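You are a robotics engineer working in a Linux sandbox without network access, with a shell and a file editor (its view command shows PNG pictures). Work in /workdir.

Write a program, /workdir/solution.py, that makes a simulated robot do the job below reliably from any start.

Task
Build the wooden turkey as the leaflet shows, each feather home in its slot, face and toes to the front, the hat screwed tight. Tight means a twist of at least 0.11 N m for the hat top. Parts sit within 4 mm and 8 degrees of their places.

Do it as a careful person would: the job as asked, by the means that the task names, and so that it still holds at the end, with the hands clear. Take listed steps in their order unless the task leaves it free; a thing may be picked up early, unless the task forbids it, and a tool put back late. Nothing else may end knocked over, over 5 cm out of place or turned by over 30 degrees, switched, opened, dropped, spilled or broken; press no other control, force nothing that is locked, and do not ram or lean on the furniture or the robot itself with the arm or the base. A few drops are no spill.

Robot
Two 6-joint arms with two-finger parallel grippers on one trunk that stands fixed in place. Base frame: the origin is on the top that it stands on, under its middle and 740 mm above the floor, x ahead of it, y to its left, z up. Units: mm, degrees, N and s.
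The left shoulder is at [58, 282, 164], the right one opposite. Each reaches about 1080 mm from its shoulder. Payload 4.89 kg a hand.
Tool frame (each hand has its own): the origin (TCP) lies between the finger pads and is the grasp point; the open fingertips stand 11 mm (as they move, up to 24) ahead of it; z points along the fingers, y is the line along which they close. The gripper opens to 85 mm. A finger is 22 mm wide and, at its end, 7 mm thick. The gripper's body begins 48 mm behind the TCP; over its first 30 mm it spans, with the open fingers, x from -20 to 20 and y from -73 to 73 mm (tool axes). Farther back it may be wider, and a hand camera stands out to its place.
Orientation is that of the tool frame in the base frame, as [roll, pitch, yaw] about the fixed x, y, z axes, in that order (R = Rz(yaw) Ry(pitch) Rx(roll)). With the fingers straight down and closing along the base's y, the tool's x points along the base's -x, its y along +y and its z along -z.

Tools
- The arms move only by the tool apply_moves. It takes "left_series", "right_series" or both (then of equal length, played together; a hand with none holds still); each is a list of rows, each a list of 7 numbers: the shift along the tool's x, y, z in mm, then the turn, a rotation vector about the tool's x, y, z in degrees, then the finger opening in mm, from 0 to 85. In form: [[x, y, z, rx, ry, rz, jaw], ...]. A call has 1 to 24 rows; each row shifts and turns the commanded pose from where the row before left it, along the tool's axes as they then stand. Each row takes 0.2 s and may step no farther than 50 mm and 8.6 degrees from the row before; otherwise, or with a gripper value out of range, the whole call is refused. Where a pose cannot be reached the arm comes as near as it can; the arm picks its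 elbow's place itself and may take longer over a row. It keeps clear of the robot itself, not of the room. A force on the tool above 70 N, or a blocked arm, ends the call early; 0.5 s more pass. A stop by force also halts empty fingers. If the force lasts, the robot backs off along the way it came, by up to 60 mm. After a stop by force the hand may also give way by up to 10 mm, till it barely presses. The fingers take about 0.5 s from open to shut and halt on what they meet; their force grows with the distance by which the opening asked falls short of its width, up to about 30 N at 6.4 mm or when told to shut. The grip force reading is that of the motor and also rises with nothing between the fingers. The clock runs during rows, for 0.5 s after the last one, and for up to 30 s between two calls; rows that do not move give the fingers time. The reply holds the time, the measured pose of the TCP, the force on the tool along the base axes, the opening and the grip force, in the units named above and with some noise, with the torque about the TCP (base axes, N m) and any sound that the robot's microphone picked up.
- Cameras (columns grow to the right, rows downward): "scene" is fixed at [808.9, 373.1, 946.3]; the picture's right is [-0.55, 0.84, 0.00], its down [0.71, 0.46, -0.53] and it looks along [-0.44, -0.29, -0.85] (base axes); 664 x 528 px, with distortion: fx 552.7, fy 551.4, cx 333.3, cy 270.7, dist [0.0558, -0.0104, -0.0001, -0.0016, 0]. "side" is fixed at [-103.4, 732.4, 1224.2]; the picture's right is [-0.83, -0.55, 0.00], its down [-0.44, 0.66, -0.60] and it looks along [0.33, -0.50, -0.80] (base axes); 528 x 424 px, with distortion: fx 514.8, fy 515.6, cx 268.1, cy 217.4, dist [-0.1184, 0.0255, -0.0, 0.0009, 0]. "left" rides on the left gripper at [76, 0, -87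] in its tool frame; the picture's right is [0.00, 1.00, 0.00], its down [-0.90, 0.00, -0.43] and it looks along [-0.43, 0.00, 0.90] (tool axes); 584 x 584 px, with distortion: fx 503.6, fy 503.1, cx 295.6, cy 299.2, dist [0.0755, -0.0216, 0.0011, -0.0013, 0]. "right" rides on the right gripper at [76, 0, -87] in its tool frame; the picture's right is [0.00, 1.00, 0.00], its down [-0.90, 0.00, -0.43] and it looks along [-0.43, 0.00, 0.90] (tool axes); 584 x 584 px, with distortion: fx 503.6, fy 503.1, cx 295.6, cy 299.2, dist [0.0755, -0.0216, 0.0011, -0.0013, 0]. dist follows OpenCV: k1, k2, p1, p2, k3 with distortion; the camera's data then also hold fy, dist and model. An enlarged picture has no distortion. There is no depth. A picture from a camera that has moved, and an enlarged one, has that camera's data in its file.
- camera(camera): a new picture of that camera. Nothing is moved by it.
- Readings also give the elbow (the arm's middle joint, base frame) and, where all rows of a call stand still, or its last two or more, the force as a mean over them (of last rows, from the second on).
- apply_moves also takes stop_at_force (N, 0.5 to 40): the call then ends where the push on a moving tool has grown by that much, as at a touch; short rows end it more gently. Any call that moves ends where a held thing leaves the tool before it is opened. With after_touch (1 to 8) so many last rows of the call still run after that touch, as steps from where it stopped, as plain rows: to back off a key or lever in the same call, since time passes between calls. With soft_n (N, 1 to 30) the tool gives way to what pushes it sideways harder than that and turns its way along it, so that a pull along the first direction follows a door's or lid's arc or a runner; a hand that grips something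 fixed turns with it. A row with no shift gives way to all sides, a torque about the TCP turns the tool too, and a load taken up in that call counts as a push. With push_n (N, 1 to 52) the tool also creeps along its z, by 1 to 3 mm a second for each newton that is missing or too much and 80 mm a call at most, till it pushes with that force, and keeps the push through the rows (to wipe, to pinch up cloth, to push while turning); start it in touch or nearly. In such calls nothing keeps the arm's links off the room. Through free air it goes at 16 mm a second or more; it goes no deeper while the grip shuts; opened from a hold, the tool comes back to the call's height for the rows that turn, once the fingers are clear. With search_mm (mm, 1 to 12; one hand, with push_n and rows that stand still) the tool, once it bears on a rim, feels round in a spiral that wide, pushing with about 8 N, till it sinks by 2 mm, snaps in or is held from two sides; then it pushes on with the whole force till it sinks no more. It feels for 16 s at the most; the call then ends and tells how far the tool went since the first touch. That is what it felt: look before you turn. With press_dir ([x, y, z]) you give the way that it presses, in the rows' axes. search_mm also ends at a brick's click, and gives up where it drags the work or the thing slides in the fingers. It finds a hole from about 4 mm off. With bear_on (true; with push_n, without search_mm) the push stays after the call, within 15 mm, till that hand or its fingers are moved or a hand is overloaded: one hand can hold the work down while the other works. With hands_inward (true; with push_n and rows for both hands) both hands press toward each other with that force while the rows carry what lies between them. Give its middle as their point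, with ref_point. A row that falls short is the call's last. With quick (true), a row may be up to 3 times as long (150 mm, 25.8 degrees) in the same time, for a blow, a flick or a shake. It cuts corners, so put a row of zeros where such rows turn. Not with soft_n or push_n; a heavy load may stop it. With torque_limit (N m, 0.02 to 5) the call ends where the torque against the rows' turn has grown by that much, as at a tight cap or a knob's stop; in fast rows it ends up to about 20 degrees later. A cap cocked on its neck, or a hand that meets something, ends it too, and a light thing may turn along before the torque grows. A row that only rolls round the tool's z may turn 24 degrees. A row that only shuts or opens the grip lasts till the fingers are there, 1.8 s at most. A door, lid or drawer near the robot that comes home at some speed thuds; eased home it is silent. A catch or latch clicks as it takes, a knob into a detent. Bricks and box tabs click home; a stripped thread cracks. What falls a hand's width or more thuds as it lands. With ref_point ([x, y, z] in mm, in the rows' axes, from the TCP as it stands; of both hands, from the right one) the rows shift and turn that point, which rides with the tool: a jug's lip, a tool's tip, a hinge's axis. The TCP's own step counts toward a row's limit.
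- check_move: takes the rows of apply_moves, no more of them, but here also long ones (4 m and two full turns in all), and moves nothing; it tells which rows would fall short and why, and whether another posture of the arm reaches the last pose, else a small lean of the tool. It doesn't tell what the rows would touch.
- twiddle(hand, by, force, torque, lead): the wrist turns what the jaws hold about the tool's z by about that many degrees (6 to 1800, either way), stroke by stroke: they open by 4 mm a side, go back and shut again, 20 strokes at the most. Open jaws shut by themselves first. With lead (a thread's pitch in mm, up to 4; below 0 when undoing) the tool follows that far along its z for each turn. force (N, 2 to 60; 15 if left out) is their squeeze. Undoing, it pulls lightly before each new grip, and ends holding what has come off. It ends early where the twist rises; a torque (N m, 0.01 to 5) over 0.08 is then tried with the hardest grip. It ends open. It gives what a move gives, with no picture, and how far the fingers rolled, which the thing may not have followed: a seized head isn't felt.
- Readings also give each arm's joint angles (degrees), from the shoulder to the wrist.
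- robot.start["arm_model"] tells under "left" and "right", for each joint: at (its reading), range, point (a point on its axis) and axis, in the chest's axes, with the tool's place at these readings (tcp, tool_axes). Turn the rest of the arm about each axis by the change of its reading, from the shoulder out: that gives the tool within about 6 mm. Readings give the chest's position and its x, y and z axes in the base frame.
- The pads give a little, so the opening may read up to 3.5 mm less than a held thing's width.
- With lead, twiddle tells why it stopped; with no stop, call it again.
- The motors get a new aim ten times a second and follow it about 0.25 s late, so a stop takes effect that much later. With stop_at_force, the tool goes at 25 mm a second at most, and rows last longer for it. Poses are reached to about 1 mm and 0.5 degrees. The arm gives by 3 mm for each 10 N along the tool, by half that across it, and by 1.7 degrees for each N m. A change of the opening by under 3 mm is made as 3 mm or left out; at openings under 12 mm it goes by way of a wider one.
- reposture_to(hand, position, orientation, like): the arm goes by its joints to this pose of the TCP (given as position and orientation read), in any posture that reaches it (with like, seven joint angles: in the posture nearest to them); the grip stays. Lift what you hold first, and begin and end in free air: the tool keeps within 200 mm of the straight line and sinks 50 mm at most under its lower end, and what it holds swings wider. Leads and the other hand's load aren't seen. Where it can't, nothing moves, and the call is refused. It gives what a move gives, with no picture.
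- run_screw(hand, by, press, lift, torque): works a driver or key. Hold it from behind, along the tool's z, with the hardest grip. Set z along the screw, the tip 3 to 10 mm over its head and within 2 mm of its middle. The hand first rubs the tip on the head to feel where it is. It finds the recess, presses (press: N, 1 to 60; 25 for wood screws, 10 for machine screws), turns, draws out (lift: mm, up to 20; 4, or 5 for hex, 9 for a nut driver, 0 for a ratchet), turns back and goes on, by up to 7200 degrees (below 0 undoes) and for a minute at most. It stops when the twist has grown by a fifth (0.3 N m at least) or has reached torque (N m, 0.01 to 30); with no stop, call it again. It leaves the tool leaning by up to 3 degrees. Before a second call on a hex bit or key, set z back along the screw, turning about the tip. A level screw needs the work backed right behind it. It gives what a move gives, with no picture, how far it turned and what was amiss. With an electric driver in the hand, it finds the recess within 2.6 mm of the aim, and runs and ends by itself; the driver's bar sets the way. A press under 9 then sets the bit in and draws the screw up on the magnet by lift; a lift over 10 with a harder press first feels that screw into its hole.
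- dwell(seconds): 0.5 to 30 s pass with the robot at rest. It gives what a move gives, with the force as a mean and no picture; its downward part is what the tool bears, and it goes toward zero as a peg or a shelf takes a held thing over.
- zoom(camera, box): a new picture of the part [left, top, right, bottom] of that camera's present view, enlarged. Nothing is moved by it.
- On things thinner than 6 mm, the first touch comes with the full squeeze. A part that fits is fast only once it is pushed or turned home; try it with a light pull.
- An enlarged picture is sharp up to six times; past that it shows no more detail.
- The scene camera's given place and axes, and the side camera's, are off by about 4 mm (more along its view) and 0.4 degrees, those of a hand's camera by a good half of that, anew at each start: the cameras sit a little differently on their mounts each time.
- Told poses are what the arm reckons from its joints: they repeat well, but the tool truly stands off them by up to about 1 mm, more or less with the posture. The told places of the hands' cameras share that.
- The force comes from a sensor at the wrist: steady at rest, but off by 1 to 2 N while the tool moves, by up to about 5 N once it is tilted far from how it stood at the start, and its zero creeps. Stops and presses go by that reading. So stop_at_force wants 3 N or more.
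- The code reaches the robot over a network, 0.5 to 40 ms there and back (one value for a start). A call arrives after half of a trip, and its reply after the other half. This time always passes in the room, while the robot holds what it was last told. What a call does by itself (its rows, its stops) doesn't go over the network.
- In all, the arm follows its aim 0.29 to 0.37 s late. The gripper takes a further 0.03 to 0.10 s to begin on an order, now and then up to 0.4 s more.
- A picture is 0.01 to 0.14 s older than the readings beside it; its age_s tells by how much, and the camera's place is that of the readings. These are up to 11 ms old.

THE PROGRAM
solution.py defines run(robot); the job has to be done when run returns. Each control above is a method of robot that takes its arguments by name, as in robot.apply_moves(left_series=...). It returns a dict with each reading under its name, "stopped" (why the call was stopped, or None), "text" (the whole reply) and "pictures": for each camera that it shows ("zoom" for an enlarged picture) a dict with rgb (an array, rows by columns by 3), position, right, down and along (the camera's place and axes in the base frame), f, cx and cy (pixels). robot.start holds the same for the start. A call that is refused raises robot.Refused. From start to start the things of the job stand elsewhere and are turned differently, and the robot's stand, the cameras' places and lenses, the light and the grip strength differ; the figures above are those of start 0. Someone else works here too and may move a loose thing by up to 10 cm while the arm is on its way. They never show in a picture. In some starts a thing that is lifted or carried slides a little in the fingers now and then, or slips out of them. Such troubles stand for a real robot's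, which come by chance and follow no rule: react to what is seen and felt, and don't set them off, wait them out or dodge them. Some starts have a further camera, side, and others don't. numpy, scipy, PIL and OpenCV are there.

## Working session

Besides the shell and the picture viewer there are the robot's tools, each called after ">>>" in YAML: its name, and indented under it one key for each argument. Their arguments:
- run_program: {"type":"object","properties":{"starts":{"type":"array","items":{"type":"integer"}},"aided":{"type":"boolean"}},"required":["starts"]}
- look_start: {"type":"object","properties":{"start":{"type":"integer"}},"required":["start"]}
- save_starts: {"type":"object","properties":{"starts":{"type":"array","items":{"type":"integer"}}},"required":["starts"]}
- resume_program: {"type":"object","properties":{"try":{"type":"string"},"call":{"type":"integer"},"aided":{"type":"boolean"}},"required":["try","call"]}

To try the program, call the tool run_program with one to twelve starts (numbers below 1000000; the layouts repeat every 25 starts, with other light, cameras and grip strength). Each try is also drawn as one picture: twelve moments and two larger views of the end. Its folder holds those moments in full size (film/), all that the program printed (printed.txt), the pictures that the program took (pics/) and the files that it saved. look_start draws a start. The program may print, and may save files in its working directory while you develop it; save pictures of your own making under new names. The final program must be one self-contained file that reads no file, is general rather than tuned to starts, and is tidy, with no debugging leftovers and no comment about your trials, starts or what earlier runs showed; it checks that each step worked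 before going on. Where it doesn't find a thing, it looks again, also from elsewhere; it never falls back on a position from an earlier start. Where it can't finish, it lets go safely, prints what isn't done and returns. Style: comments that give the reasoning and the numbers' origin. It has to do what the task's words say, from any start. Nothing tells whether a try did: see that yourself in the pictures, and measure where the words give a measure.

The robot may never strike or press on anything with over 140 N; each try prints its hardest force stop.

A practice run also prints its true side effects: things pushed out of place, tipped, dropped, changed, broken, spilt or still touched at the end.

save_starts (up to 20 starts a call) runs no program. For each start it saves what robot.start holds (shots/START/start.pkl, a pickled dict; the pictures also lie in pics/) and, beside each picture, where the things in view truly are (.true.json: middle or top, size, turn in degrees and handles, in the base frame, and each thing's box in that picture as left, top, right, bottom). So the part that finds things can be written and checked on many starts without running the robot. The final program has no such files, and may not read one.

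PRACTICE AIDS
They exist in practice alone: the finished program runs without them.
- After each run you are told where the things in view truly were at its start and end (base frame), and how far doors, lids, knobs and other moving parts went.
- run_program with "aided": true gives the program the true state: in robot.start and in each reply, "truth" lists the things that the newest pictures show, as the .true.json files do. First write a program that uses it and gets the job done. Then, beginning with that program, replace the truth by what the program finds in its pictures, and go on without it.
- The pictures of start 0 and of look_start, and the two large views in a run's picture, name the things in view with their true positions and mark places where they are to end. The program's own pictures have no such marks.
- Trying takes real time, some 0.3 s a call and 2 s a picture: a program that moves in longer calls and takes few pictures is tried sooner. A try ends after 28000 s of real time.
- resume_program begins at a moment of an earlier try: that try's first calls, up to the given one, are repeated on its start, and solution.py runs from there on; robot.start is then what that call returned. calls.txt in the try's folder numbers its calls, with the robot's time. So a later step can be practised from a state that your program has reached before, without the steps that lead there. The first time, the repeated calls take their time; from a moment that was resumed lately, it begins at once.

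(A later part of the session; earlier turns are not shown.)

```bash
cd /workdir && cat src/d_z_robot.py src/e_vision.py
```

```text
# ---------------------------------------------------------------- the robot's own bulk

def finger_reach(opening):
    """How far the fingertips stand ahead of the TCP: they swing on links 57.5 mm long."""
    return math.sqrt(57.5 ** 2 - (opening / 2 - 5.5) ** 2) - 33


def pad_solids(opening):
    tip = finger_reach(opening)
    half = [(6 + 5 * math.cos(a), tip - 5 + 5 * math.sin(a)) for a in np.radians([0, 30, 60, 90])]
    outline = mirrored(half + [(11, tip - 37.4)])
    return [slab(outline, 1, (side * opening / 2, side * (opening / 2 + 6.5))) for side in (-1, 1)]


def pads_shape(opening):
    """The pads as the hand's own camera sees them, with the seams of their 1.5 mm of rubber."""
    seams = [(block((11,), (side * (opening / 2 + 1.5),), finger_reach(opening) - np.array([5, 37.4])), X)
             for side in (-1, 1)]
    return Shape(pad_solids(opening), seams, 0.7)


def link(a, b, radius):
    """The outline of a bar between two pins."""
    return np.vstack([ring(radius, 0, 8)[:, :2] + pin for pin in (a, b)])


FINGER_SOLIDS = 12  # so many of the gripper's solids are its fingers; they come first


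@lru_cache(None)
def gripper_solids(opening):
    """The gripper in the tool frame; the linkage was measured in pictures of one hand by the other."""
    pad, tip = opening / 2, finger_reach(opening)
    swing = math.radians(40) - math.asin((pad - 5.5) / 57.5)
    crank = np.array([30.6, -83.5]) + 31.7 * np.array([math.cos(swing - 0.12), math.sin(swing - 0.12)])
    knuckle, heel = (pad + 7.5, tip - 44.5), (pad + 25.5, tip - 51)
    finger = [([(pad + 6, tip - 6), (pad + 10.5, tip - 6), (pad + 13.5, tip - 12), (pad + 14, tip - 44),
                (pad + 2, tip - 44)], 7.5),
              (link(knuckle, heel, 6.2), 13.5), (link(knuckle, (13.2, -77.5), 6), 19),
              (link(heel, crank, 6.2), 13.5), (link(crank, (30.6, -83.5), 7), 13.5)]
    solids = pad_solids(opening) + [slab(np.multiply(outline, (side, 1)), 0, (-half, half))
                                    for outline, half in finger for side in (-1, 1)]
    palm = np.vstack([block((-19, 19), (-15, 15), (-48, -48)), block((-20, 20), (-37, 37), (-78, -78))])
    housing = np.vstack([block((-20, 20), (-37, 37), (-78, -78)), lathed([(40, -96), (40, -150)], 12)])
    camera = apply(shift(*CAMERA_AT) @ turn(y=-CAMERA_LEAN), block((-16, 16), (-16, 16), (-32, 1)))
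    return solids + [palm, housing, camera, block((30, 82), (-12, 12), (-128, -104)),
                     block((-59, -30), (-18, 18), (-129, -84))]


def surface_points(solids, pitch):
    """Points over the faces of convex solids, about one in each cell of a grid with that pitch."""
    points = []
    for solid in solids:
        for a, b, c in solid[ConvexHull(solid).simplices]:
            count = math.ceil(max(np.linalg.norm([a - b, b - c, c - a], axis=1)) / pitch * 1.5)
            i, j = np.tril_indices(count + 1)
            points.append(a + np.outer(i / count, b - a) + np.outer(j / count, c - b))
    points = np.vstack(solids + points)  # the corners come first, so they are kept
    return points[np.unique(np.floor(points / pitch), axis=0, return_index=True)[1]]


LUMP = 24
NO_LUMPS = np.zeros((0, LUMP, 3))


def lumped(points):
    """The points in compact groups of equal size, which can be ruled out as a whole: (groups, LUMP, 3)."""
    if len(points) <= LUMP:
        return np.resize(points, (1, LUMP, 3))
    points = points[np.argsort(points[:, np.ptp(points, axis=0).argmax()])]
    half = LUMP * math.ceil(len(points) / LUMP / 2)
    return np.vstack([lumped(points[:half]), lumped(points[half:])])


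@lru_cache(None)
def gripper_lumps(opening, pitch):
    """The gripper's surface: the fingers at that pitch, and the rest more coarsely."""
    solids = gripper_solids(opening)
    return np.vstack([lumped(surface_points(solids[:FINGER_SOLIDS], pitch)),
                      lumped(surface_points(solids[FINGER_SOLIDS:], max(pitch, 8)))])


@lru_cache(None)
def pinch_lumps(width):
    """The shut gripper with the space between its fingers."""
    between = block((-11, 11), (-width / 2, width / 2), (-48, finger_reach(width) - 5))
    return np.vstack([gripper_lumps(width, 4), lumped(surface_points([between], 3))])


def with_radii(middles, radii):
    """Balls as (x, y, z, radius)."""
    return np.concatenate([middles, np.broadcast_to(radii, middles.shape[:-1])[..., None]], -1)


def beads(a, b, radius, count):
    """Balls in a row from a to b, for any number of postures."""
    share = np.arange(count)[:, None] / (count - 1)
    return with_radii(np.asarray(a)[..., None, :] * (1 - share) + np.asarray(b)[..., None, :] * share, radius)


def arm_balls(hand, joints):
    """Balls that hold the arm from its shoulder to its flange, (n, balls, 4), and the tool's poses."""
    points, tools = forward(hand, joints)
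    base, shoulder, elbow, inner_elbow, wrist_1, wrist_2, wrist_3, tcp = points.transpose(1, 0, 2)
    side, down, ahead = unit(shoulder - base), unit(wrist_3 - wrist_2), tools[:, :3, 2]
    return np.concatenate([
        beads(base, shoulder + 18 * side, 66, 5), beads(shoulder, elbow, 54, 12)[:, 1:],
        beads(elbow + 18 * side, inner_elbow, 63, 5), beads(inner_elbow, wrist_1, 45, 12)[:, 1:],
        beads(wrist_1 - 22 * side, wrist_2, 45, 5), beads(wrist_2 - 25 * down, wrist_3, 45, 5),
        beads(wrist_3 - 25 * ahead, tcp - 135 * ahead, 45, 5)], 1), tools


ELBOW_BALL, WRIST_BALL, HAND_BALL = 16, 32, 47  # where each begins in the row of balls
# By check_move's answers, the robot keeps this far off itself, and farther off its shoulders and elbows.
SELF_MARGIN = 5.0
PADDING = np.outer([12] * 5 + [8] * 8 + [25] * 8 + [0] * 26, [0, 0, 0, 1])
# Things are kept 5 mm off the links. The forearm's end bulges out to 72 mm from the wrist's axis.
BULGE = np.outer([5] * 31 + [27] + [5] * 15, [0, 0, 0, 1])


def hand_balls(tools):
    """Balls that hold the open gripper and its camera, for keeping off the robot itself."""
    local = np.array([(0, 0, -100, 58), (0, 40, -55, 42), (0, -40, -55, 42), (0, 40, -5, 26),
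                      (0, -40, -5, 26), (0, 0, 0, 28), (80, 0, -103, 30)], float)
    return with_radii(placed(tools, local[:, :3]), local[:, 3])


# The mast between the arms with its foot, clamp and head, and the arms' pedestals.
MAST = np.vstack([beads((0, 0, 10), (0, 0, 55), 52, 3), beads((-90, 0, 95), (48, 0, 95), 34, 9),
                  beads((-5, 0, 105), (-205, 0, 900), 19, 40), [(-150, 0, 880, 100)]])
PEDESTALS = {hand: beads(BASE * (1, side, 0), BASE * (1, side, 0.75), [85, 85, 84, 72], 4)
             for hand, side in zip(HANDS, (1, -1))}


# ---------------------------------------------------------------- pictures

TABLE = np.array([(-90.0, -760.0), (690.0, 760.0)])  # bounds within which the table top lies
CLEAR_EDGE = 0.12  # an edge's contrast over two pixels; grain gives about 0.04


class View:
    """A picture without distortion and the pose of its camera (x right, y down, z ahead)."""

    def __init__(self, rgb, f, centre, pose):
        self.rgb, self.f, self.centre, self.pose = rgb, f, centre, pose
        self.size = np.array(rgb.shape[1::-1])
        # Logarithms make contrast independent of the light; the 16 keeps down grain in the dark.
        self.smooth = cv2.GaussianBlur(np.float32(rgb) + 16, (0, 0), 0.7)
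        self.log = np.log(self.smooth)
        self.depth = np.full(rgb.shape[:2], np.inf, np.float32)  # of the robot, where it shows
        self.white = None  # the table's colour
        self.flows = {}

    @classmethod
    def of(cls, picture):
        rgb, f, centre = np.asarray(picture["rgb"], np.uint8), picture["f"], np.array([picture["cx"], picture["cy"]])
        if picture.get("dist") is not None:
            seen, flat = (np.array([[f, 0, centre[0]], [0, fy, centre[1]], [0, 0, 1]]) for fy in (picture.get("fy", f), f))
            maps = cv2.initUndistortRectifyMap(seen, np.array(picture["dist"], float), None, flat,
                                               rgb.shape[1::-1], cv2.CV_32FC1)
            rgb = cv2.remap(rgb, *maps, cv2.INTER_CUBIC, borderMode=cv2.BORDER_REPLICATE)
        pose = shift(*picture["position"])
        pose[:3, :3] = Rotation.from_matrix(np.c_[picture["right"], picture["down"], picture["along"]]).as_matrix()
        return cls(rgb, f, centre, pose)

    def project(self, points):
        """The pixels of points and their depths."""
        local = apply(inv(self.pose), points)
        return self.f * local[..., :2] / np.maximum(local[..., 2:], 1) + self.centre, local[..., 2]

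    def rays(self, pixels):
        flat = (np.asarray(pixels, float) - self.centre) / self.f
        return np.concatenate([flat, np.ones_like(flat[..., :1])], -1) @ self.pose[:3, :3].T

    def paint(self, image, solid, value, rim=3):
        """Fills the outline of a convex solid, and rim pixels round it."""
        pixels, depths = self.project(solid)
        if np.sum(depths > 15) > 2:
            hull = cv2.convexHull(np.clip(pixels[depths > 15], -2e4, 2e4).astype(np.int32))
            cv2.fillConvexPoly(image, hull, value)
            cv2.polylines(image, [hull], True, value, 2 * rim)

    def note_robot(self, balls, own_gripper):
        ball = lathed([(0.5, -0.87), (1.03, 0), (0.5, 0.87)], 10) @ self.pose[:3, :3].T
        depths = self.project(balls[:, :3])[1]
        for index in np.argsort(-depths):
            if depths[index] > 1.2 * balls[index, 3]:
                self.paint(self.depth, balls[index, :3] + ball * balls[index, 3], depths[index])
        for solid in own_gripper:
            self.paint(self.depth, solid, 0.0, rim=round(self.f / 200))

    def note_white(self, default):
        """Takes the pale, greyish pixels within the table's bounds for the table's colour."""
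        pixels = np.stack(np.meshgrid(*[np.arange(5, size, 10) for size in self.size]), -1).reshape(-1, 2)
        rays = self.rays(pixels)
        spots = self.pose[:3, 3] + rays * self.pose[2, 3] / np.maximum(-rays[:, 2:], 0.01)
        free = np.all((spots[:, :2] > TABLE[0]) & (spots[:, :2] < TABLE[1]), 1)
        colours = self.log[pixels[:, 1], pixels[:, 0]][free & np.isinf(self.depth[pixels[:, 1], pixels[:, 0]])]
        grey = colours[(np.ptp(colours, axis=1) < 0.33) & (colours.mean(1) > 4.5)]
        self.white = np.median(grey, 0) if len(grey) > 150 else default

    def shows(self, pixels, depths, depth_image=None):
        """Which points, as projected, lie in the picture and not behind the robot."""
        inside = np.all((pixels > 3) & (pixels < self.size - 4), -1) & (depths > 15)
        column, row = np.moveaxis(np.clip(pixels, 0, self.size - 1).astype(int), -1, 0)
        return inside & (depths < (self.depth if depth_image is None else depth_image)[row, column])

    def sees(self, points, screens=()):
        seen = self.shows(*self.project(points))
        for shape, pose in screens:
            if seen.any():
                back = inv(pose)
                seen[seen] = ~shape.hides(apply(back, self.pose[:3, 3]), apply(back, points[seen]))
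        return seen

    def tints(self, pixels):
        """The colours at pixels, in the terms of COLOURS."""
        return (self.sample(self.log, pixels) - self.white) @ np.array(
            [[1 / 3, 1, 0], [1 / 3, -1, 1], [1 / 3, 0, -1]], np.float32)

    def edge_flow(self, blur):
        """The edges as vectors at twice the angle of their normals, so that clutter cancels in the blur."""
        if blur not in self.flows:
            x, y = (cv2.Sobel(self.log, -1, *order, scale=0.25) for order in ((1, 0), (0, 1)))
            flow = np.dstack([np.sum(x * x - y * y, 2), np.sum(2 * x * y, 2)])
            flow /= np.linalg.norm(flow, axis=2, keepdims=True) + CLEAR_EDGE ** 2
            self.flows[blur] = cv2.GaussianBlur(flow, (0, 0), blur) * blur
        return self.flows[blur]

    def sample(self, image, pixels):
        pixels = pixels.astype(np.float32)
        flat = pixels.reshape(len(pixels), -1, 2)
        out = cv2.remap(image, flat[..., 0], flat[..., 1], cv2.INTER_LINEAR, borderMode=cv2.BORDER_REPLICATE)
        return out.reshape(pixels.shape[:-1] + image.shape[2:])


@dataclass
class Trace:
    """Edge samples of a shape in one view, and the edges that the picture has across each."""
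    view: View
    points: np.ndarray  # in the shape's frame
    across: np.ndarray  # unit normals in the picture
    weight: np.ndarray
    scale: np.ndarray  # pixels for each mm
    found: np.ndarray = None  # (samples, 4): places of the picture's edges along across
    strength: np.ndarray = None  # their contrast, from 0 to 1


def visible_edges(view, shape, pose, screens=(), most=400):
    """The outline, creases and marks of a shape that the view shows at this pose."""
    eye = apply(inv(pose), view.pose[:3, 3])
    toward = unit(eye - shape.points)
    facing_a, facing_b = np.sum(toward * shape.normal_a, 1), np.sum(toward * shape.normal_b, 1)
    outline = facing_a * facing_b < 0
    inner = (shape.is_crease | shape.is_mark) & (np.minimum(facing_a, facing_b) > 0.2)
    chosen = np.flatnonzero(outline | inner)
    chosen = chosen[view.sees(apply(pose, shape.points[chosen]), [(shape, pose), *screens])]
    chosen = chosen[np.linspace(0, len(chosen) - 1, min(most, len(chosen))).astype(int)]
    points = apply(pose, shape.points[chosen])
    pixels, depths = view.project(points)
    run = view.project(points + shape.tangents[chosen] @ pose[:3, :3].T)[0] - pixels
    scale = view.f / depths
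    # Creases often have next to no contrast; edges seen end-on count for little.
    weight = np.where(outline | shape.is_mark, 1.0, 0.3)[chosen] * np.minimum(
        shape.length[chosen] * np.linalg.norm(run, axis=1) / scale, 1.0)
    return Trace(view, shape.points[chosen], unit(run[:, ::-1] * [1, -1]), weight, scale)


def find_edges(trace, pose, reach):
    """Looks across each sample, reach mm to either side, for the four clearest edges."""
    view, across = trace.view, trace.across
    pixels = view.project(apply(pose, trace.points))[0]
    half = int(np.clip(reach * np.median(trace.scale), 4, 60))
    line = pixels[:, None] + np.arange(-half - 2, half + 3)[:, None] * across[:, None]
    sideways = (across[:, ::-1] * [1, -1])[:, None]
    profile = sum(view.sample(view.smooth, line + k * sideways) for k in (-1.5, 0, 1.5)) / 3
    # Edges are placed by the plain slope: in the logarithm they would lie toward their dark side.
    slope = np.linalg.norm(profile[:, 2:] - profile[:, :-2], axis=2)
    before, here, after = slope[:, :-2], slope[:, 1:-1], slope[:, 2:]
    contrast = np.linalg.norm(np.log(profile[:, 3:-1] / profile[:, 1:-3]), axis=2)
    peaks = np.where((here >= before) & (here > after), contrast, 0)
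    place = np.arange(-half, half + 1) + (before - after) / 2 / np.minimum(before + after - 2 * here, -1e-6)
    best = np.argsort(-peaks, 1)[:, :4]
    peaks = np.take_along_axis(peaks, best, 1)
    trace.found = np.take_along_axis(place, best, 1) + np.sum(pixels * across, 1)[:, None]
    trace.strength = peaks ** 2 / (peaks ** 2 + CLEAR_EDGE ** 2)


def pull(trace, pose, blur):
    """How far (mm) the picture's edges lie off the samples, how surely, and the derivatives.

    Edges within about blur mm attract. The derivatives are by a step of the shape in its own axes."""
    view = trace.view
    relative = inv(view.pose) @ pose
    local = apply(relative, trace.points)
    pixels = view.f * local[:, :2] / local[:, 2:] + view.centre
    miss = (trace.found - np.sum(pixels * trace.across, 1)[:, None]) / trace.scale[:, None]
    spread = np.maximum(blur, 0.8 / trace.scale)[:, None]
    likely = trace.strength * np.exp(-0.5 * np.minimum((miss / spread) ** 2, 50))
    total = likely.sum(1) + 1e-9
    normal = np.c_[trace.across, -np.sum(trace.across * local[:, :2], 1) / local[:, 2]]
    own = normal @ relative[:3, :3]
    return np.sum(likely * miss, 1) / total, likely.max(1), np.c_[own, np.radians(np.cross(trace.points, own))]


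@dataclass
class Fit:
    pose: np.ndarray
    match: float  # the share of the expected edges that the pictures have
    count: float  # how many edge samples that is reckoned from


def best_of(fits):
    return max(fits, key=lambda fit: fit.match)


def fit_pose(shape, pose, views, doubt, screens=(), reach=4.0, finest=0.25, frame=None):
    """Moves a shape until its edges lie on those of the pictures.

    doubt is how far the given pose may be wrong: mm along and degrees about the axes of frame,
    which is the pose itself if left out."""
    first, inside = pose, np.eye(4) if frame is None else inv(frame) @ pose
    carry = np.kron(np.eye(2), inside[:3, :3])  # from a step in the shape's axes to one in frame's
    carry[:3, 3:] = np.radians(np.cross(inside[:3, 3], inside[:3, :3].T).T)
    stiffness = carry.T @ np.diag(1 / np.square(doubt)) @ carry
    match = count = 0.0
    for reach in np.geomspace(reach, max(3 * finest, 0.6), 3):
        traces = [visible_edges(view, shape, pose, screens) for view in views]
        traces = [trace for trace in traces if len(trace.points) > 5]
        if not traces:
            return Fit(first, 0.0, 0.0)
        for trace in traces:
            find_edges(trace, pose, 1.5 * reach)
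        for blur in np.geomspace(reach * 0.7, reach / 3, 4):
            matrix, vector = stiffness.copy(), -stiffness @ step_between(first, pose)
            match = count = 0.0
            for trace in traces:
                miss, sure, slopes = pull(trace, pose, blur)
                weight = trace.weight * sure / (sure + 0.15) * sure / np.maximum(blur, 0.8 / trace.scale) ** 2
                matrix += slopes.T @ (weight[:, None] * slopes)
                vector += slopes.T @ (weight * miss)
                match, count = match + trace.weight @ sure, count + trace.weight.sum()
            pose = pose @ stepped(np.linalg.solve(matrix, vector))
    return Fit(pose, match / count, count)
```

```bash
cd /workdir && cat src/f_search.py src/g_clear.py
```

```text
# ---------------------------------------------------------------- searching

def likeness(tints, colour):
    """How well tints go with a colour, from 0 to 1.

    Shade changes the brightness and gloss the saturation much more than either changes the hue."""
    brightness, *chroma = COLOURS[colour]
    saturation = math.hypot(*chroma)
    along = unit(np.add(chroma, 1e-6))
    off = tints[..., 1:] - np.float32(chroma)
    misfit = (((tints[..., 0] - brightness) / 0.3) ** 2 + (off @ along / (0.05 + 0.2 * saturation)) ** 2
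              + (off @ (along[::-1] * [1, -1]) / (0.05 + 0.06 * saturation)) ** 2)
    return 1 / (1 + (misfit / 4) ** 2)


def colour_scores(kind, poses, views, masks):
    """For each pose, how far the views show the kind's colours where they should be."""
    scores = []
    for colour, points in kind.patches:
        places = placed(poses, points)
        total, count = 0.0, 0.0
        for view, mask in zip(views, masks):
            pixels, depths = view.project(places)
            seen = view.shows(pixels, depths, mask)
            if seen.any():
                total = total + np.sum(likeness(view.tints(pixels), colour) * seen, 1)
                count = count + seen.sum(1)
        scores.append(np.zeros(len(poses)) + total / (count + 0.15 * len(points)))
    return 0.5 * scores[0] + 0.5 * np.mean(scores, 0)


def table_grid(region, cell, height):
    ranges = [np.arange(low, high, cell) for low, high in np.transpose(region)]
    return np.stack(np.meshgrid(*ranges, [height], indexing="ij"), -1)[:, :, 0]


def off_robot(spots):
    """How far spots on the table lie from the feet of the robot's mast and arms."""
    return np.min([np.linalg.norm(spots[..., :2] - ball[:2], axis=-1) - ball[3] - 10
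                   for ball in (MAST[0], *(balls[0] for balls in PEDESTALS.values()))], 0)


def blobs(kind, rest, views, masks, region, most):
    """Places on the table where the kind's leading colour makes a blob of its size."""
    colour, points = kind.patches[0]
    inner, outer = kind.blob
    cell = float(np.clip(inner / 4, 2.5, 6))
    grid = table_grid(region, cell, apply(rest, points)[:, 2].mean())
    total, count = np.zeros((2,) + grid.shape[:2], np.float32)
    for view, mask in zip(views, masks):
        pixels, depths = view.project(grid)
        # Steep views count most, as they show a thing where it stands.
        weight = view.shows(pixels, depths, mask) * unit(view.pose[:3, 3] - grid)[..., 2] ** 4
        total += weight * likeness(view.tints(pixels), colour)
        count += weight
    span = np.arange(-round(outer / cell) - 1, round(outer / cell) + 2) * cell
    radii = np.hypot(span, span[:, None])
    disc, rim = ((cv2.filter2D(total, -1, kernel / kernel.sum()) /
                  (cv2.filter2D(count, -1, kernel / kernel.sum()) + 0.1))
                 for kernel in (1.0 * (radii <= inner), 1.0 * (abs(radii - outer) <= cell)))
    contrast, places = disc - rim, []
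    contrast[off_robot(grid) < inner] = 0
    while len(places) < most and contrast.max() > 0.15:
        places.append(grid[np.unravel_index(contrast.argmax(), contrast.shape)])
        contrast[np.linalg.norm(grid - places[-1], axis=-1) < max(outer * 0.7, 20)] = 0
    return places


def poses_round(kind, rest, place):
    """Poses to try for a blob, in groups of like yaw: (yaws, shifts, 4, 4)."""
    lead = apply(rest, kind.patches[0][1]).mean(0)
    period = kind.period if rest[2, 2] > 0.99 else 360
    span = np.linspace(-1, 1, 7) * max(kind.blob[0] * 0.4, 4)
    yaws = np.arange(0, period, 3 if kind.shape.radius > 80 else 15)
    poses = np.array([on_table(*place[:2], yaw) @ shift(-lead[0], -lead[1]) @ rest for yaw in yaws])
    return poses[:, None] + np.array([shift(x, y) - np.eye(4) for x in span for y in span])


def fit_on_table(shape, pose, views, screens, reach, finest=0.4):
    """Fits a thing that keeps its way of lying: it may only slide and turn on the table."""
    middle = apply(pose, shape.middle)
    frame = shift(*middle[:2])
    return fit_pose(shape, pose, views, [3 * reach, 3 * reach, 0.4, 0.1, 0.1, 15], screens, reach, finest, frame)


def slide_onto_edges(shape, pose, views, screens, span, frame=None, turns=None):
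    """The pose, slid by up to span mm and turned a little, at which most edges run the right way.

    It slides and turns in the x-y plane of frame, which is the table if left out."""
    if frame is None:
        frame = shift(*apply(pose, shape.middle)[:2])
        turns = np.linspace(-1, 1, 5) * min(math.degrees(span / 2 / shape.radius), 12)
    steps = np.linspace(-span, span, 13)
    slides = np.array([shift(x, y) for x in steps for y in steps])
    poses = np.vstack([frame @ slides @ turn(z=angle) @ inv(frame) @ pose for angle in turns])
    scores = np.zeros(len(poses))
    for view in views:
        trace = visible_edges(view, shape, pose, screens, most=120)
        if len(trace.points) > 5:
            pixels, depths = view.project(placed(poses, trace.points))
            flow = view.sample(view.edge_flow(round(1 + span / 9 * np.median(trace.scale))), pixels)
            x, y = trace.across.T
            scores += (flow[..., 0] * (x * x - y * y) + flow[..., 1] * 2 * x * y) * view.shows(pixels, depths) @ trace.weight
    return poses[scores.argmax()]


def masks_of(views, screens, props=()):
    """Depth images in which the robot and the screens hide what they cover, and props what lies behind them."""
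    masks = [view.depth.copy() for view in views]
    for view, mask in zip(views, masks):
        solids = [apply(pose, solid) for shape, pose in props for solid in shape.corners]
        for depth, index in sorted((-view.project(solid)[1].max(), index) for index, solid in enumerate(solids)):
            view.paint(mask, solids[index], -depth, rim=1)
        np.minimum(mask, view.depth, out=mask)
        for shape, pose in screens:
            for solid in shape.corners:
                view.paint(mask, apply(pose, solid), 0.0, rim=1)
    return masks


def search(kind, shape, views, masks, screens, region, rests, most):
    """The likeliest place of a thing in the region: a Fit whose match includes its colours."""
    span = float(np.clip(shape.radius / 4, 8, 30))

    def tried(start):
        start = slide_onto_edges(shape, start, views, screens, span)
        fit = fit_on_table(shape, start, views, screens, span / 5 + 1, 0.7)
        fit.match *= colour_scores(kind, fit.pose[None], views, masks)[0] * fit.count / (fit.count + 15)
        return fit

    fits = [Fit(None, 0.0, 0.0)]
    for rest in rests:
        for place in blobs(kind, rest, views, masks, region, most):
            poses = poses_round(kind, rest, place)
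            scores = colour_scores(kind, poses.reshape(-1, 4, 4), views, masks).reshape(poses.shape[:2])
            by_yaw = scores.max(1)
            for _ in range(4):
                yaw = by_yaw.argmax()
                if by_yaw[yaw] < max(0.3, 0.8 * scores.max(), best_of(fits).match):
                    break
                start = poses[yaw, scores[yaw].argmax()]
                fits.append(tried(start))
                by_yaw[[gap(start, pose)[1] < 20 for pose in poses[:, 0]]] = 0
    # An outline often fits nearly as well when it is turned by quarters, so these are tried too.
    best = best_of(fits)
    if best.pose is not None:
        middle = shift(*apply(best.pose, shape.middle if shape.radius > 45 else np.zeros(3))[:2])
        fits += [tried(middle @ turn(z=yaw) @ inv(middle) @ best.pose) for yaw in range(0, kind.period, 90)]
    return best_of(fits)


@lru_cache(None)
def skin_of(shape, count=120):
    """Points spread evenly over a shape's surface, and the outward normals there."""
    points = surface_points(shape.corners, shape.radius / 12)
    planes = np.vstack(shape.planes)
    points = points[shape.distance(points) > -0.2]
    heights = abs(points @ planes[:, :3].T + planes[:, 3])
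    chosen = np.random.default_rng(0).permutation(len(points))[:count]
    return points[chosen], planes[heights.argmin(1)[chosen], :3]


def tumbled_poses(kind, views, masks, region, obstacles, dice):
    """Poses, in any way of lying, whose outline best covers the kind's colour in all the views.

    A swarm of poses starts where all views show that colour; the best of them breed the next swarm."""
    shape, colour = kind.shape, kind.colour
    maps = []
    for view in views:
        tints = view.tints(np.stack(np.meshgrid(*map(np.arange, view.size)), -1))
        own = likeness(tints, colour)
        maps.append(np.float32(np.clip(4 * own / (own + likeness(tints, "table") + 0.4) - 1.6, -1, 1)))

    def votes(places):
        for view, image, mask in zip(views, maps, masks):
            pixels, depths = view.project(places)
            yield view, view.sample(image, pixels) * view.shows(pixels, depths, mask)

    def gain(poses):
        points, normals = skin_of(shape)
        places, facing = placed(poses, points), normals @ poses[:, :3, :3].swapaxes(1, 2)
        covered = sum(np.mean(vote * np.maximum(np.sum(facing * unit(view.pose[:3, 3] - places), -1), 0), 1)
                      for view, vote in votes(places)) / len(views)
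        depth = np.min([places[:, ::4, 2]] + [other.distance(apply(inv(pose), places[:, ::4])) for other, pose in near], 0)
        return covered + 0.01 * np.minimum(depth.min(1) + 2, 0)

    spots = np.vstack([table_grid(region, 4, height) for height in range(4, 80, 8)])
    odds = np.maximum(sum(vote for _, vote in votes(spots)), 0).ravel() ** 6 + 1e-9
    spots = spots.reshape(-1, 3)
    for _ in range(3):
        first = spots[np.argmax(cv2.blur(odds.reshape(-1, len(np.arange(*region[:, 1], 4))), (5, 5)))]
        inside = np.linalg.norm((spots - first)[:, :2], axis=1) < shape.radius
        near = [(other, pose) for other, pose in obstacles if other.distance(apply(inv(pose), first)) < 2 * shape.radius]
        swarm = np.tile(np.eye(4), (1500, 1, 1))
        swarm[:, :3, :3] = Rotation.random(len(swarm), random_state=dice).as_matrix()
        swarm[:, :3, 3] = dice.choice(spots[inside], len(swarm), p=odds[inside] / odds[inside].sum())
        centred = shift(*-shape.middle)
        for spread in np.geomspace(1, 0.08, 12):
            parents = swarm[np.argsort(-gain(swarm @ centred))[:30]]
            swarm = np.repeat(parents, 15, 0)
            swarm[:, :3, :3] = Rotation.from_rotvec(dice.normal(0, 0.3 * spread, (len(swarm), 3))).as_matrix() @ swarm[:, :3, :3]
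            swarm[:, :3, 3] += dice.normal(0, 7 * spread, (len(swarm), 3))
            swarm[::15] = parents
        # Feet and brim are the same on both faces, so the upper face is taken for the top.
        yield parents[0] @ turn(y=180 * (parents[0][2, 2] < 0 and kind not in FEATHERS)) @ centred
        odds[inside] = 1e-9


def table_bounds(views):
    """The range of x and y in which the table's plane looks grey in the views."""
    grid = table_grid(TABLE, 10, 0)
    grey = count = 0
    for view in views:
        pixels, depths = view.project(grid)
        seen, tints = view.shows(pixels, depths), view.tints(pixels)
        grey = grey + seen * (np.linalg.norm(tints[..., 1:], axis=-1) < 0.09) * (tints[..., 0] > -0.5)
        count = count + seen
    plain = cv2.erode(np.uint8(grey > 0.6 * count), np.ones((5, 5), np.uint8))
    spots = grid[plain > 0][:, :2]
    return np.array([spots.min(0) - 20, spots.max(0) + 20]) if len(spots) > 2000 else TABLE


# ---------------------------------------------------------------- keeping clear

FAR = 30.0  # distances are not reckoned beyond this
ON_THE_WAY = (16.0, 6.0)  # kept free between places, as the arm lags; the less only where it must be
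AT_WORK = 1.5  # kept free on the slow, straight way to a grip or a seat
LEVERS = np.radians([750, 750, 550, 350, 350, 150])  # mm of the hand for a degree of each joint
# Beyond the table's far edge stand chairs, whose backs come as near as x = 750 and as high as z = 285.
CHAIRS = (Shape([block((740, 1200), (-900, 900), (-50, 290))], pitch=500.0), np.eye(4))
# An idle arm stands upright with its hand high, turned to wherever it is out of the way.
PARKED = [np.array([heading, lean, 50.0 - lean, 90.0, 90.0, 0.0])
          for lean in (-5.0, -25.0) for heading in (0, -25, 25, -50, 50, -75, 75, -100, 100)]
SHOULDER_SWEEP = np.vstack([arm_balls(hand, [[heading, 0, 90, 90, 90, 0] for heading in range(-100, 101, 5)])[0][:, 4]
                            for hand in HANDS])


def robot_balls(hand, joints):
    """Balls round an arm and its hand, as wide as the robot keeps off itself, and the tool's poses."""
    balls, tools = arm_balls(hand, joints)
    return np.concatenate([balls + PADDING, hand_balls(tools)], 1), tools


def ball_gap(a, b):
    """The least distance between two sets of balls, for each posture."""
    squares = (np.sum(a[..., :3] ** 2, -1)[..., None] + np.sum(b[..., :3] ** 2, -1)[..., None, :]
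               - 2 * a[..., :3] @ b[..., :3].swapaxes(-1, -2))
    return (np.sqrt(abs(squares)) - a[..., 3, None] - b[..., None, :, 3]).min((-1, -2))


@lru_cache(None)
def shape_lumps(shape):
    return lumped(surface_points(shape.corners, 8.0))


class Room:
    """All that one arm has to keep clear of: things as (shape, pose), and the robot itself."""

    def __init__(self, hand, obstacles, idle_joints=None):
        self.hand = hand
        self.shapes, poses = zip(CHAIRS, *obstacles)
        self.backs = np.array([inv(pose) for pose in poses])
        self.lows, self.highs = (np.array([getattr(shape, end) for shape in self.shapes])[:, None]
                                 for end in ("low", "high"))
        self.fixed = np.vstack([MAST, PEDESTALS[other(hand)]])
        if idle_joints is not None:
            self.fixed = np.vstack([self.fixed, robot_balls(other(hand), idle_joints)[0][0]])

    def slack(self, joints, lumps, load=NO_LUMPS):
        """For each posture, the least distance to anything.

        lumps are the gripper's surface and load the held thing's, both in the tool frame."""
        balls, tools = robot_balls(self.hand, joints)
        lumps = np.vstack([load, lumps])
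        middles = lumps.mean(1)
        bounds = with_radii(placed(tools, middles), np.linalg.norm(lumps - middles[:, None], axis=2).max(1))
        balls = np.concatenate([balls, bounds[:, :len(load)]], 1)
        own = [ball_gap(balls, self.fixed), ball_gap(balls[:, WRIST_BALL - 5:], PEDESTALS[self.hand]),
               ball_gap(balls[:, WRIST_BALL + 5:], balls[:, :ELBOW_BALL]),
               ball_gap(balls[:, HAND_BALL:], balls[:, ELBOW_BALL:WRIST_BALL])]
        links = balls[:, :HAND_BALL] - PADDING + BULGE
        lowest = (tools[:, 2, :3] @ lumps.reshape(-1, 3).T).min(1) + tools[:, 2, 3]
        # The fingertips may come right down to the table.
        slack = np.min([lowest + AT_WORK, (links[..., 2] - links[..., 3]).min(1), np.min(own, 0) - SELF_MARGIN], 0)
        slack = np.minimum(slack, np.minimum(4 * (wrist_ahead(joints) - LEAST_AHEAD), FAR))
        # Only what comes near a thing's bounding box is looked at closely.
        bounds = np.concatenate([bounds, links], 1)
        local = placed(self.backs, bounds[..., :3].reshape(-1, 3))
        boxed = np.linalg.norm(local - np.clip(local, self.lows, self.highs), axis=2) - bounds[..., 3].ravel()
        boxed = boxed.reshape(-1, *bounds.shape[:2])
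        for index in np.argsort(boxed.min((1, 2))):
            shape, back = self.shapes[index], self.backs[index]
            posture, ball = np.nonzero(boxed[index] < slack[:, None])
            if len(ball):
                near = bounds[posture, ball]
                distance = shape.distance(apply(back, near[:, :3])) - near[:, 3]
                fine = (ball < len(lumps)) & (distance < slack[posture])
                poses = back @ tools[posture[fine]]
                points = lumps[ball[fine]] @ poses[:, :3, :3].swapaxes(1, 2) + poses[:, None, :3, 3]
                distance[fine] = shape.distance(points).min(1)
                np.minimum.at(slack, posture, distance)
        return slack


def travel(change):
    """Roughly how far the hand goes for a change of the joints."""
    return np.linalg.norm(change * LEVERS, axis=-1)


def route(room, trail, goal, lumps, load, margin, spreads, dice):
    """Postures from the trail's last one to goal with ways between them that are free by the margin, or None.

    It is the shortest way over a set of way points, which grows by random ones for each of the spreads
    (degrees); only the legs of the way that is shortest so far are checked."""
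    start = trail[-1]
    ends = np.array([start, goal])
    at_ends = room.slack(ends, lumps, load)
    if at_ends[1] < 0:
        return None

    def is_free(postures):
        # Near an end that lies in a tight place, the margin grows from what it is there.
        need = (at_ends - 1 + (margin / 50) ** 2 * travel(postures[:, None] - ends)).min(1)
        return room.slack(postures, lumps, load) >= np.minimum(need, margin)

    def leg_is_free(a, b):
        postures = np.linspace(a, b, 2 + int(travel(b - a) / 14))
        return all(is_free(postures[first::4]).all() for first in (2, 0, 1, 3) if first < len(postures))

    tools = forward(room.hand, ends)[1]
    fresh = [inverse(room.hand, shift(z=up) @ tool) for tool in tools for up in (50, 110, 200, 320)]
    fresh += [inverse(room.hand, tool @ shift(z=-back)) for tool in tools for back in (60, 140)]
    # From a tight place, the way by which the arm came may be the only one out.
    fresh = [posture for posture in fresh if posture is not None] + trail[:-1]
    nodes, known = ends, {}
    for spread in spreads:
        fresh += [np.r_[a[0], b[1:]] for a in ends for b in (*ends, PARKED[0], (a + PARKED[0]) / 2)]
        fresh += list(start + np.outer(dice.uniform(-0.1, 1.1, 30), goal - start)
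                      + dice.normal([0, -0.6, -0.4, 0, 0, 0], 1, (30, 6)) * spread)
        fresh = np.unique(np.clip(fresh, JOINT_LOW, JOINT_HIGH), axis=0)
        nodes, fresh = np.vstack([nodes, fresh[is_free(fresh)]]), []
        costs = travel(nodes[:, None] - nodes) + 60  # each halt costs some time
        for (a, b), free in known.items():
            costs[a, b] = costs[a, b] if free else 0
        for _ in range(120):
            before = dijkstra(costs, indices=1, return_predecessors=True)[1]
            way = [0]
            while before[way[-1]] >= 0:
                way.append(before[way[-1]])
            if way == [0]:
                break
            for a, b in zip(way, way[1:]):
                if (a, b) not in known:
                    known[a, b] = known[b, a] = leg_is_free(nodes[a], nodes[b])
                if not known[a, b]:
                    costs[a, b] = costs[b, a] = 0
                    break
            else:
                return nodes[way]
    return None
```

```bash
cd /workdir && cat src/h_rig.py src/i_scene.py
```

```text
# ---------------------------------------------------------------- the robot

ROW_SHIFT, ROW_TURN = 46.0, 8.2  # a little under what one row may step
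TOUCH = 5.0  # N; above the force reading's error in motion, and too little to shift the stand
PUSH = 8.0  # N; enough for the friction in a seat; the stand slides from about 11 N sideways
OPEN = 85


class Setback(Exception):
    """A step went wrong; the job may still be done by looking again and trying anew."""


class Arm:
    def __init__(self, hand, reply):
        self.hand = hand
        self.read(reply)
        self.jaw = OPEN  # the commanded opening
        view = View.of(reply["pictures"][hand])
        self.mount = inv(self.pose) @ view.pose  # its camera in the tool frame, as told
        self.f, self.centre, self.size = view.f, view.centre, view.size.min()
        self.lens = np.eye(4)  # from the camera's told pose to its true one
        self.white = np.log(np.full(3, 170.0))  # the table's colour as that camera saw it last
        self.load = None  # the thing in the fingers
        self.load_width = 0.0
        self.tries = 0  # how often it has tried to put in its load
        self.misses = []  # the poses at which it has failed to take hold since it last did
        self.unsure = False  # the load may not sit in the fingers as it was last measured
        self.trail = deque(maxlen=10)  # the last postures that it has come by
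        self.way_out = None  # in a tight place: the direction out of it, and a pose that is clear

    def read(self, reply):
        self.pose = shift(*reply[f"{self.hand}_position"])
        self.pose[:3, :3] = Rotation.from_euler("xyz", reply[f"{self.hand}_orientation"], degrees=True).as_matrix()
        self.joints = np.delete(reply[f"{self.hand}_joint angles"], 2)
        self.width = reply[f"{self.hand}_grip_width"]
        self.force = np.array(reply[f"{self.hand}_contact_force"])
        self.twist = -np.dot(reply[f"{self.hand}_torque"], self.pose[:3, 2])  # against a roll about z

    @property
    def balls(self):
        return robot_balls(self.hand, self.joints)[0][0]

    @property
    def opening(self):
        return int(np.clip(round(self.width), 0, OPEN))


def straight(a, b, row_shift=ROW_SHIFT, row_turn=ROW_TURN):
    """The poses of the rows on the straight way from a to b."""
    step = step_between(a, b)
    count = math.ceil(max(np.linalg.norm(step[:3]) / row_shift, np.linalg.norm(step[3:]) / row_turn, 1))
    return [a @ stepped(step * (row + 1) / count) for row in range(count)]


def by_joints(hand, a, b):
    """The poses of the rows that turn all joints evenly from posture a to posture b."""
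    fine = forward(hand, np.linspace(a, b, 200))[1]
    moves = np.linalg.norm(np.diff(fine[:, :3, 3], axis=0), axis=1) / ROW_SHIFT
    turns = np.degrees(np.diff(fine[:, :3, :3], axis=0).reshape(-1, 9))
    done = np.r_[0, np.cumsum(np.maximum(moves, np.linalg.norm(turns, axis=1) / math.sqrt(2) / ROW_TURN) + 1e-6)]
    shares = np.interp(np.linspace(0, done[-1], math.ceil(done[-1]) + 1), done, np.linspace(0, 1, 200))
    return list(forward(hand, a + np.outer(shares[1:], b - a))[1])


class Rig:
    """The robot's controls, in terms of poses and views."""

    def __init__(self, robot):
        self.robot = robot
        self.arms = {hand: Arm(hand, robot.start) for hand in HANDS}

    def call(self, control, **arguments):
        try:
            reply = getattr(self.robot, control)(**arguments)
        except self.robot.Refused as refusal:
            raise Setback(f"{control} was refused: {refusal}") from None
        if "left_position" in reply:
            for arm in self.arms.values():
                arm.read(reply)
        return reply

    def follow(self, arm, poses, **options):
        """Moves through the poses, one row each. Returns why it stopped early, or None.

        The rows are reckoned from the measured pose, so each call also makes up for the last one's error."""
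        rows = [[*map(float, step_between(a, b)), float(arm.jaw)] for a, b in zip([arm.pose, *poses], poses)]
        for first in range(0, len(rows), 24):
            reply = self.call("apply_moves", **{f"{arm.hand}_series": rows[first:first + 24]}, **options)
            if reply["stopped"]:
                return reply["stopped"]
        return None

    def move(self, arm, poses):
        """Moves through free air, and makes sure that the hand got there."""
        stopped = self.follow(arm, [*poses, poses[-1]])
        distance, angle = gap(poses[-1], arm.pose)
        if stopped or distance > 15 or angle > 5:
            raise Setback(f"the {arm.hand} arm did not get through: {stopped or 'it fell short'}")

    def glide(self, arm, pose, row_shift=20.0):
        self.move(arm, straight(arm.pose, pose, row_shift, 5.0))

    def feel(self, arm, pose, force=TOUCH, start=None):
        """Goes straight toward a pose, from start if given, till it touches something. Returns how far short it ends."""
        poses = straight(arm.pose, pose, 5.0, 2.0) if start is None else [start, *straight(start, pose, 5.0, 2.0)]
        self.follow(arm, poses, stop_at_force=force)
        return gap(arm.pose, pose)[0]

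    def press(self, arm, poses, out, **options):
        """Moves through the poses while it presses against the direction out."""
        self.follow(arm, poses, push_n=PUSH, press_dir=[float(value) for value in -out @ arm.pose[:3, :3]], **options)

    def set_jaw(self, arm, opening):
        arm.jaw = int(np.clip(opening, 0, OPEN))
        self.follow(arm, [arm.pose])

    def twiddle(self, arm, by, torque, lead):
        self.call("twiddle", hand=arm.hand, by=by, torque=torque, lead=lead)
        arm.jaw = arm.opening

    def holds_twist(self, arm, torque):
        """Grips what is between the open fingers, and tells whether it bears that twist at rest."""
        opening = arm.jaw
        self.set_jaw(arm, 0)
        self.follow(arm, [arm.pose] * 2)
        before = arm.twist
        # A tight hat takes up about 0.1 N m for each degree.
        for _ in range(5):
            self.follow(arm, [arm.pose @ turn(z=1.0)] * 3)
            if arm.twist - before > torque:
                break
        holds = arm.twist - before > torque
        self.set_jaw(arm, opening)
        return holds

    def calibrate(self, arm, views):
        """Finds where the hand's camera truly sits from its views of the open pads, and corrects these views."""
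        # In the mean of the views only the fingers stay sharp.
        still = [View(np.mean([view.rgb for view in views], 0), arm.f, arm.centre, arm.mount)]
        pads = pads_shape(OPEN)
        # The pads' long edges fit at any depth, so several are tried.
        fit = best_of(fit_pose(pads, slide_onto_edges(pads, shift(z=depth), still, (), 6, shift(), [0]), still,
                               [3, 3, 3, 0.03, 0.03, 0.3], reach=1.5, finest=0.1, frame=arm.mount)
                      for depth in range(-12, 13, 2))
        arm.lens = inv(arm.mount) @ inv(fit.pose) @ arm.mount
        for view in views:
            view.pose = view.pose @ arm.lens

    def look(self, arm, points=None, masked=True):
        """A view from the hand: the whole picture, or an enlarged one that holds the points."""
        if points is None:
            view = View.of(self.call("camera", camera=arm.hand)["pictures"][arm.hand])
        else:
            local = apply(inv(arm.pose @ arm.mount @ arm.lens), points)
            pixels = arm.f * local[:, :2] / np.maximum(local[:, 2:], 20) + arm.centre
            # A sixth of the picture is as sharp as it gets.
            size = int(np.clip(np.ptp(pixels, axis=0).max() + 24, 98, arm.size))
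            corner = np.clip((pixels.min(0) + pixels.max(0) - size) / 2, 0, arm.size - size).astype(int)
            box = [*map(int, corner), *map(int, corner + size)]
            view = View.of(self.call("zoom", camera=arm.hand, box=box)["pictures"]["zoom"])
        view.pose = view.pose @ arm.lens
        if masked:
            idle = self.arms[other(arm.hand)]
            balls = [MAST, *PEDESTALS.values(), arm_balls(idle.hand, idle.joints)[0][0], hand_balls(idle.pose[None])[0],
                     arm_balls(arm.hand, arm.joints)[0][0, :WRIST_BALL + 5]]
            fingers = gripper_solids(arm.opening)[:FINGER_SOLIDS]
            view.note_robot(np.vstack(balls), [apply(arm.pose, solid) for solid in fingers])
        if points is None:
            view.note_white(arm.white)
            arm.white = view.white
        view.white = arm.white
        return view


# ---------------------------------------------------------------- where things are

FOUND = 0.2  # a search's least score, edges times colours
FOUND_FALLEN = 0.24  # with more poses to choose from, a wrong one scores higher
SURE = 0.33  # from this score on, no second look is needed
STEADY = 0.42  # a thing that has slid along one of its sides may score nearly this at its old place
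GONE = 0.1  # under this score, a thing is not where it was
NUDGE = 130.0  # someone may move a thing by 100 mm


@dataclass(eq=False)
class Thing:
    kind: Kind
    local: np.ndarray = None  # its pose in its carrier's frame; None while it is lost
    carrier: object = None  # a rack, the stand or an arm; None stands for the table
    built: str = None  # the name of its seat, once it sits in the turkey
    missing: bool = False  # it is not where it was last seen, or has not been seen yet
    fallen: bool = False  # it may lie in any way

    @property
    def pose(self):
        return self.local if self.carrier is None else self.carrier.pose @ self.local

    @property
    def base(self):
        """The thing on the table that it moves with."""
        return self.carrier.base if isinstance(self.carrier, Thing) else self

    @property
    def middle(self):
        return apply(self.pose, self.kind.shape.middle)

    @property
    def corners(self):
        return apply(self.pose, np.vstack(self.kind.shape.corners))

    @property
    def out(self):
        """The way in which it can be lifted."""
        return self.pose[:3, 2] if self.carrier else Z

    def put(self, pose, carrier=None):
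        self.carrier, self.missing = carrier, False
        self.local = pose if carrier is None else inv(carrier.pose) @ pose


class Scene:
    """The things on the table, as last seen."""

    def __init__(self):
        self.stand, self.cards = Thing(STAND), [Thing(COLOUR_CARD), Thing(LEAFLET)]
        self.racks = [Thing(LONG_RACK), Thing(SHORT_RACK)]
        self.parts = {kind: Thing(kind) for kind in (FEET, BODY, WINGS, HEAD, BRIM, HAT, COLLAR)}
        self.feathers = [Thing(kind, shift(*place, RACK_FLOOR), rack) for rack in self.racks
                         for kind, place in zip(FAN[rack.kind], RACK_PLACES[rack.kind])]
        # Large things come first: once found, they keep their colours from being taken for small ones.
        self.loose = [self.stand, *self.racks, *self.cards, *self.parts.values()]
        self.things = self.loose + self.feathers
        self.votes = {}  # for each feather, how much it has looked like each colour
        self.region = TABLE
        self.dice = np.random.default_rng(0)
        for thing in self.loose:
            thing.missing = True

    def known(self, but=()):
        return [thing for thing in self.things if thing.base.local is not None and thing not in but]

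    def obstacles(self, but=()):
        return [(thing.kind.bulk or thing.kind.shape, thing.pose) for thing in self.known(but)]

    def screens(self, but=()):
        return [(thing.kind.shape, thing.pose) for thing in self.known(but)]

    def room_at(self, points, but):
        """How far points near the table lie from the things on it and from the robot's feet."""
        return np.min([shape.distance(apply(inv(pose), points)) for shape, pose in self.obstacles(but)]
                      + [off_robot(points)], 0)

    def riders(self, thing):
        return [rider for rider in self.things if rider.carrier is thing]

    def whole(self, thing):
        """The shape of a thing with all that it carries."""
        solids = [apply(rider.local, solid) for rider in self.riders(thing) for solid in rider.kind.shape.corners]
        return Shape(thing.kind.shape.corners + solids, thing.kind.shape.marks, 4.0) if solids else thing.kind.shape

    def search(self, thing, views, region, rests=(np.eye(4),), most=4):
        region = np.clip(region, *self.region)
        but = [thing, *self.riders(thing)]
        screens = self.screens(but) + [(card.kind.bulk, card.pose) for card in self.known(but) if card in self.cards]
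        return search(thing.kind, self.whole(thing), views, masks_of(views, screens), screens, region, rests, most)

    def search_fallen(self, thing, views, region):
        """The likeliest pose of a thing that may lie in any way, on the table or on other things."""
        kind, screens, region = thing.kind, self.screens([thing]), np.clip(region, *self.region + [[25], [-25]])
        alike = [(card.kind.bulk, card.pose) for card in self.known() if card in self.cards]
        alike += [(other.kind.shape, other.pose) for other in self.known([thing])
                  if likeness(np.float32(COLOURS[other.kind.colour]), kind.colour) > 0.2]
        masks = masks_of(views, alike, screens)

        def polished(pose, doubt, odds):
            fit = fit_pose(kind.shape, pose, views, doubt, screens, 3.0, frame=shift(*apply(pose, kind.shape.middle)))
            fit = self.scored(thing, fit, views)
            return replace(fit, match=odds * fit.match)

        fits = [Fit(None, 0.0, 0.0)]
        # The racks and the stand's base are both about 23 mm high.
        for rest, (height, odds) in product(kind.rests, ((0, 1.0), (23, 0.85))):
            pose = search(kind, kind.shape, views, masks, screens, region, [shift(z=height) @ rest], 3).pose
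            if pose is not None and (height == 0 or self.room_at(pose[None, :3, 3] * [1, 1, 0] + 10 * Z, [thing]) < 10):
                fits.append(polished(pose, [3, 3, 3, 0.1, 0.1, 5], odds))
        if kind.leans:
            fits += [polished(pose, [4, 4, 4, 10, 10, 10], 0.85)
                     for pose in tumbled_poses(kind, views, masks, region, screens, self.dice)]
        return best_of(fits)

    def scored(self, thing, fit, views):
        """The fit with a match that takes in the colours; shade from the hand makes these the weaker sign."""
        screens, total, count = self.screens([thing]), 0.0, 0.15
        for view, (colour, points) in product(views, [*thing.kind.patches, *thing.kind.tells * thing.fallen]):
            places = apply(fit.pose, points)
            seen = view.sees(places, screens)
            total += np.mean(likeness(view.tints(view.project(places)[0]), colour) * seen)
            count += seen.mean()
        return replace(fit, match=fit.match * fit.count / (fit.count + 15) * math.sqrt(total / count))

    def refit(self, thing, pose, views):
        """Fits a thing on the table at about that pose."""
        shape, screens = thing.kind.shape, self.screens([thing])
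        pose = settled(shape, pose)
        fit = fit_on_table(shape, pose, views, screens, 3.0)
        if fit.match < 0.6:
            slid = slide_onto_edges(shape, pose, views, screens, 12.0)
            fit = best_of([fit, fit_on_table(shape, slid, views, screens, 3.0)])
        if thing.kind.period == 1 and pose[2, 2] > 0.99:  # a round thing shows no turn
            fit.pose[:3, :3] = thing.pose[:3, :3]
        return self.scored(thing, fit, views)

    def follow(self, thing, views):
        """Updates a thing on the table, also if it has been moved. Tells whether the views show it."""
        fit = self.refit(thing, thing.pose, views)
        if fit.match < STEADY:
            moved = self.search(thing, views, thing.middle[:2] + [[-NUDGE], [NUDGE]], [rest_of(thing.pose)])
            moved = self.refit(thing, moved.pose, views) if moved.match > FOUND else moved
            fit = moved if moved.match > 1.15 * fit.match else fit
        if fit.match > FOUND:
            thing.put(settled(thing.kind.shape, fit.pose))
        return fit.match > FOUND

    def may_be_there(self, thing, views):
        """Whether the few edges that the views show of a thing, if any, agree with its place."""
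        fit = fit_on_table(thing.kind.shape, thing.pose, views, self.screens([thing]), 3.0)
        return fit.count < 25 or fit.match > 0.35

    def share_seen(self, thing, view):
        """How much of a thing lies open to the view."""
        return view.sees(apply(thing.pose, thing.kind.patches[0][1]), self.screens([thing])).mean()

    def shows_well(self, thing, view):
        """Whether the view shows most of a thing, and at least 40 pixels wide."""
        width = 2 * thing.kind.shape.radius * view.f / view.project(thing.middle)[1]
        return width > 40 and self.share_seen(thing, view) > 0.7

    def strays(self, view, but):
        """The things on the table that the view should show plainly, and does not."""
        return [thing for thing in self.known([*but, *self.cards])
                if thing.carrier is None and not thing.missing and self.shows_well(thing, view)
                and self.refit(thing, thing.pose, [view]).match < GONE]

    def in_seat(self, thing, starts, views):
        """The best fit of a thing that sits in a hole or on the post, at one of the poses starts."""
        screens = self.screens([thing])
        fits = [fit_pose(thing.kind.shape, start, views, [0.7, 0.7, 3, 1.5, 1.5, 4], screens) for start in starts]
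        return best_of(self.scored(thing, fit, views) for fit in fits)

    def sort_feathers(self, rack, views):
        """Shares out the colours that a rack holds among its feathers, by how these have looked."""
        feathers = self.riders(rack)
        if not feathers:
            return
        kinds = [feather.kind for feather in feathers]
        for feather in feathers:
            points = apply(feather.pose, feather.kind.patches[0][1])
            votes = self.votes.setdefault(feather, dict.fromkeys(COLOURS, 0.0))
            for view in views:
                pixels, depths = view.project(points)
                weight = view.sees(points, self.screens([feather])) * view.f / depths
                for colour in votes:
                    votes[colour] += likeness(view.tints(pixels), colour) @ weight
        table = np.array([[self.votes[feather][kind.colour] for kind in kinds] for feather in feathers])
        for row, column in zip(*linear_sum_assignment(table / (table.sum(1, keepdims=True) + 1), maximize=True)):
            feathers[row].kind = kinds[column]


def rest_of(pose):
    """How a thing lies, without its place on the table."""
    return shift(-pose[0, 3], -pose[1, 3]) @ pose


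def settled(shape, pose):
    """The pose without the little lean and lift that a fit leaves; a thing that lies on another keeps it."""
    if apply(pose, np.vstack(shape.corners))[:, 2].min() > 6:
        return pose
    if pose[2, 2] > 0.999:
        pose = on_table(*pose[:2, 3], yaw_of(pose))
    return shift(z=-apply(pose, np.vstack(shape.corners))[:, 2].min()) @ pose
```

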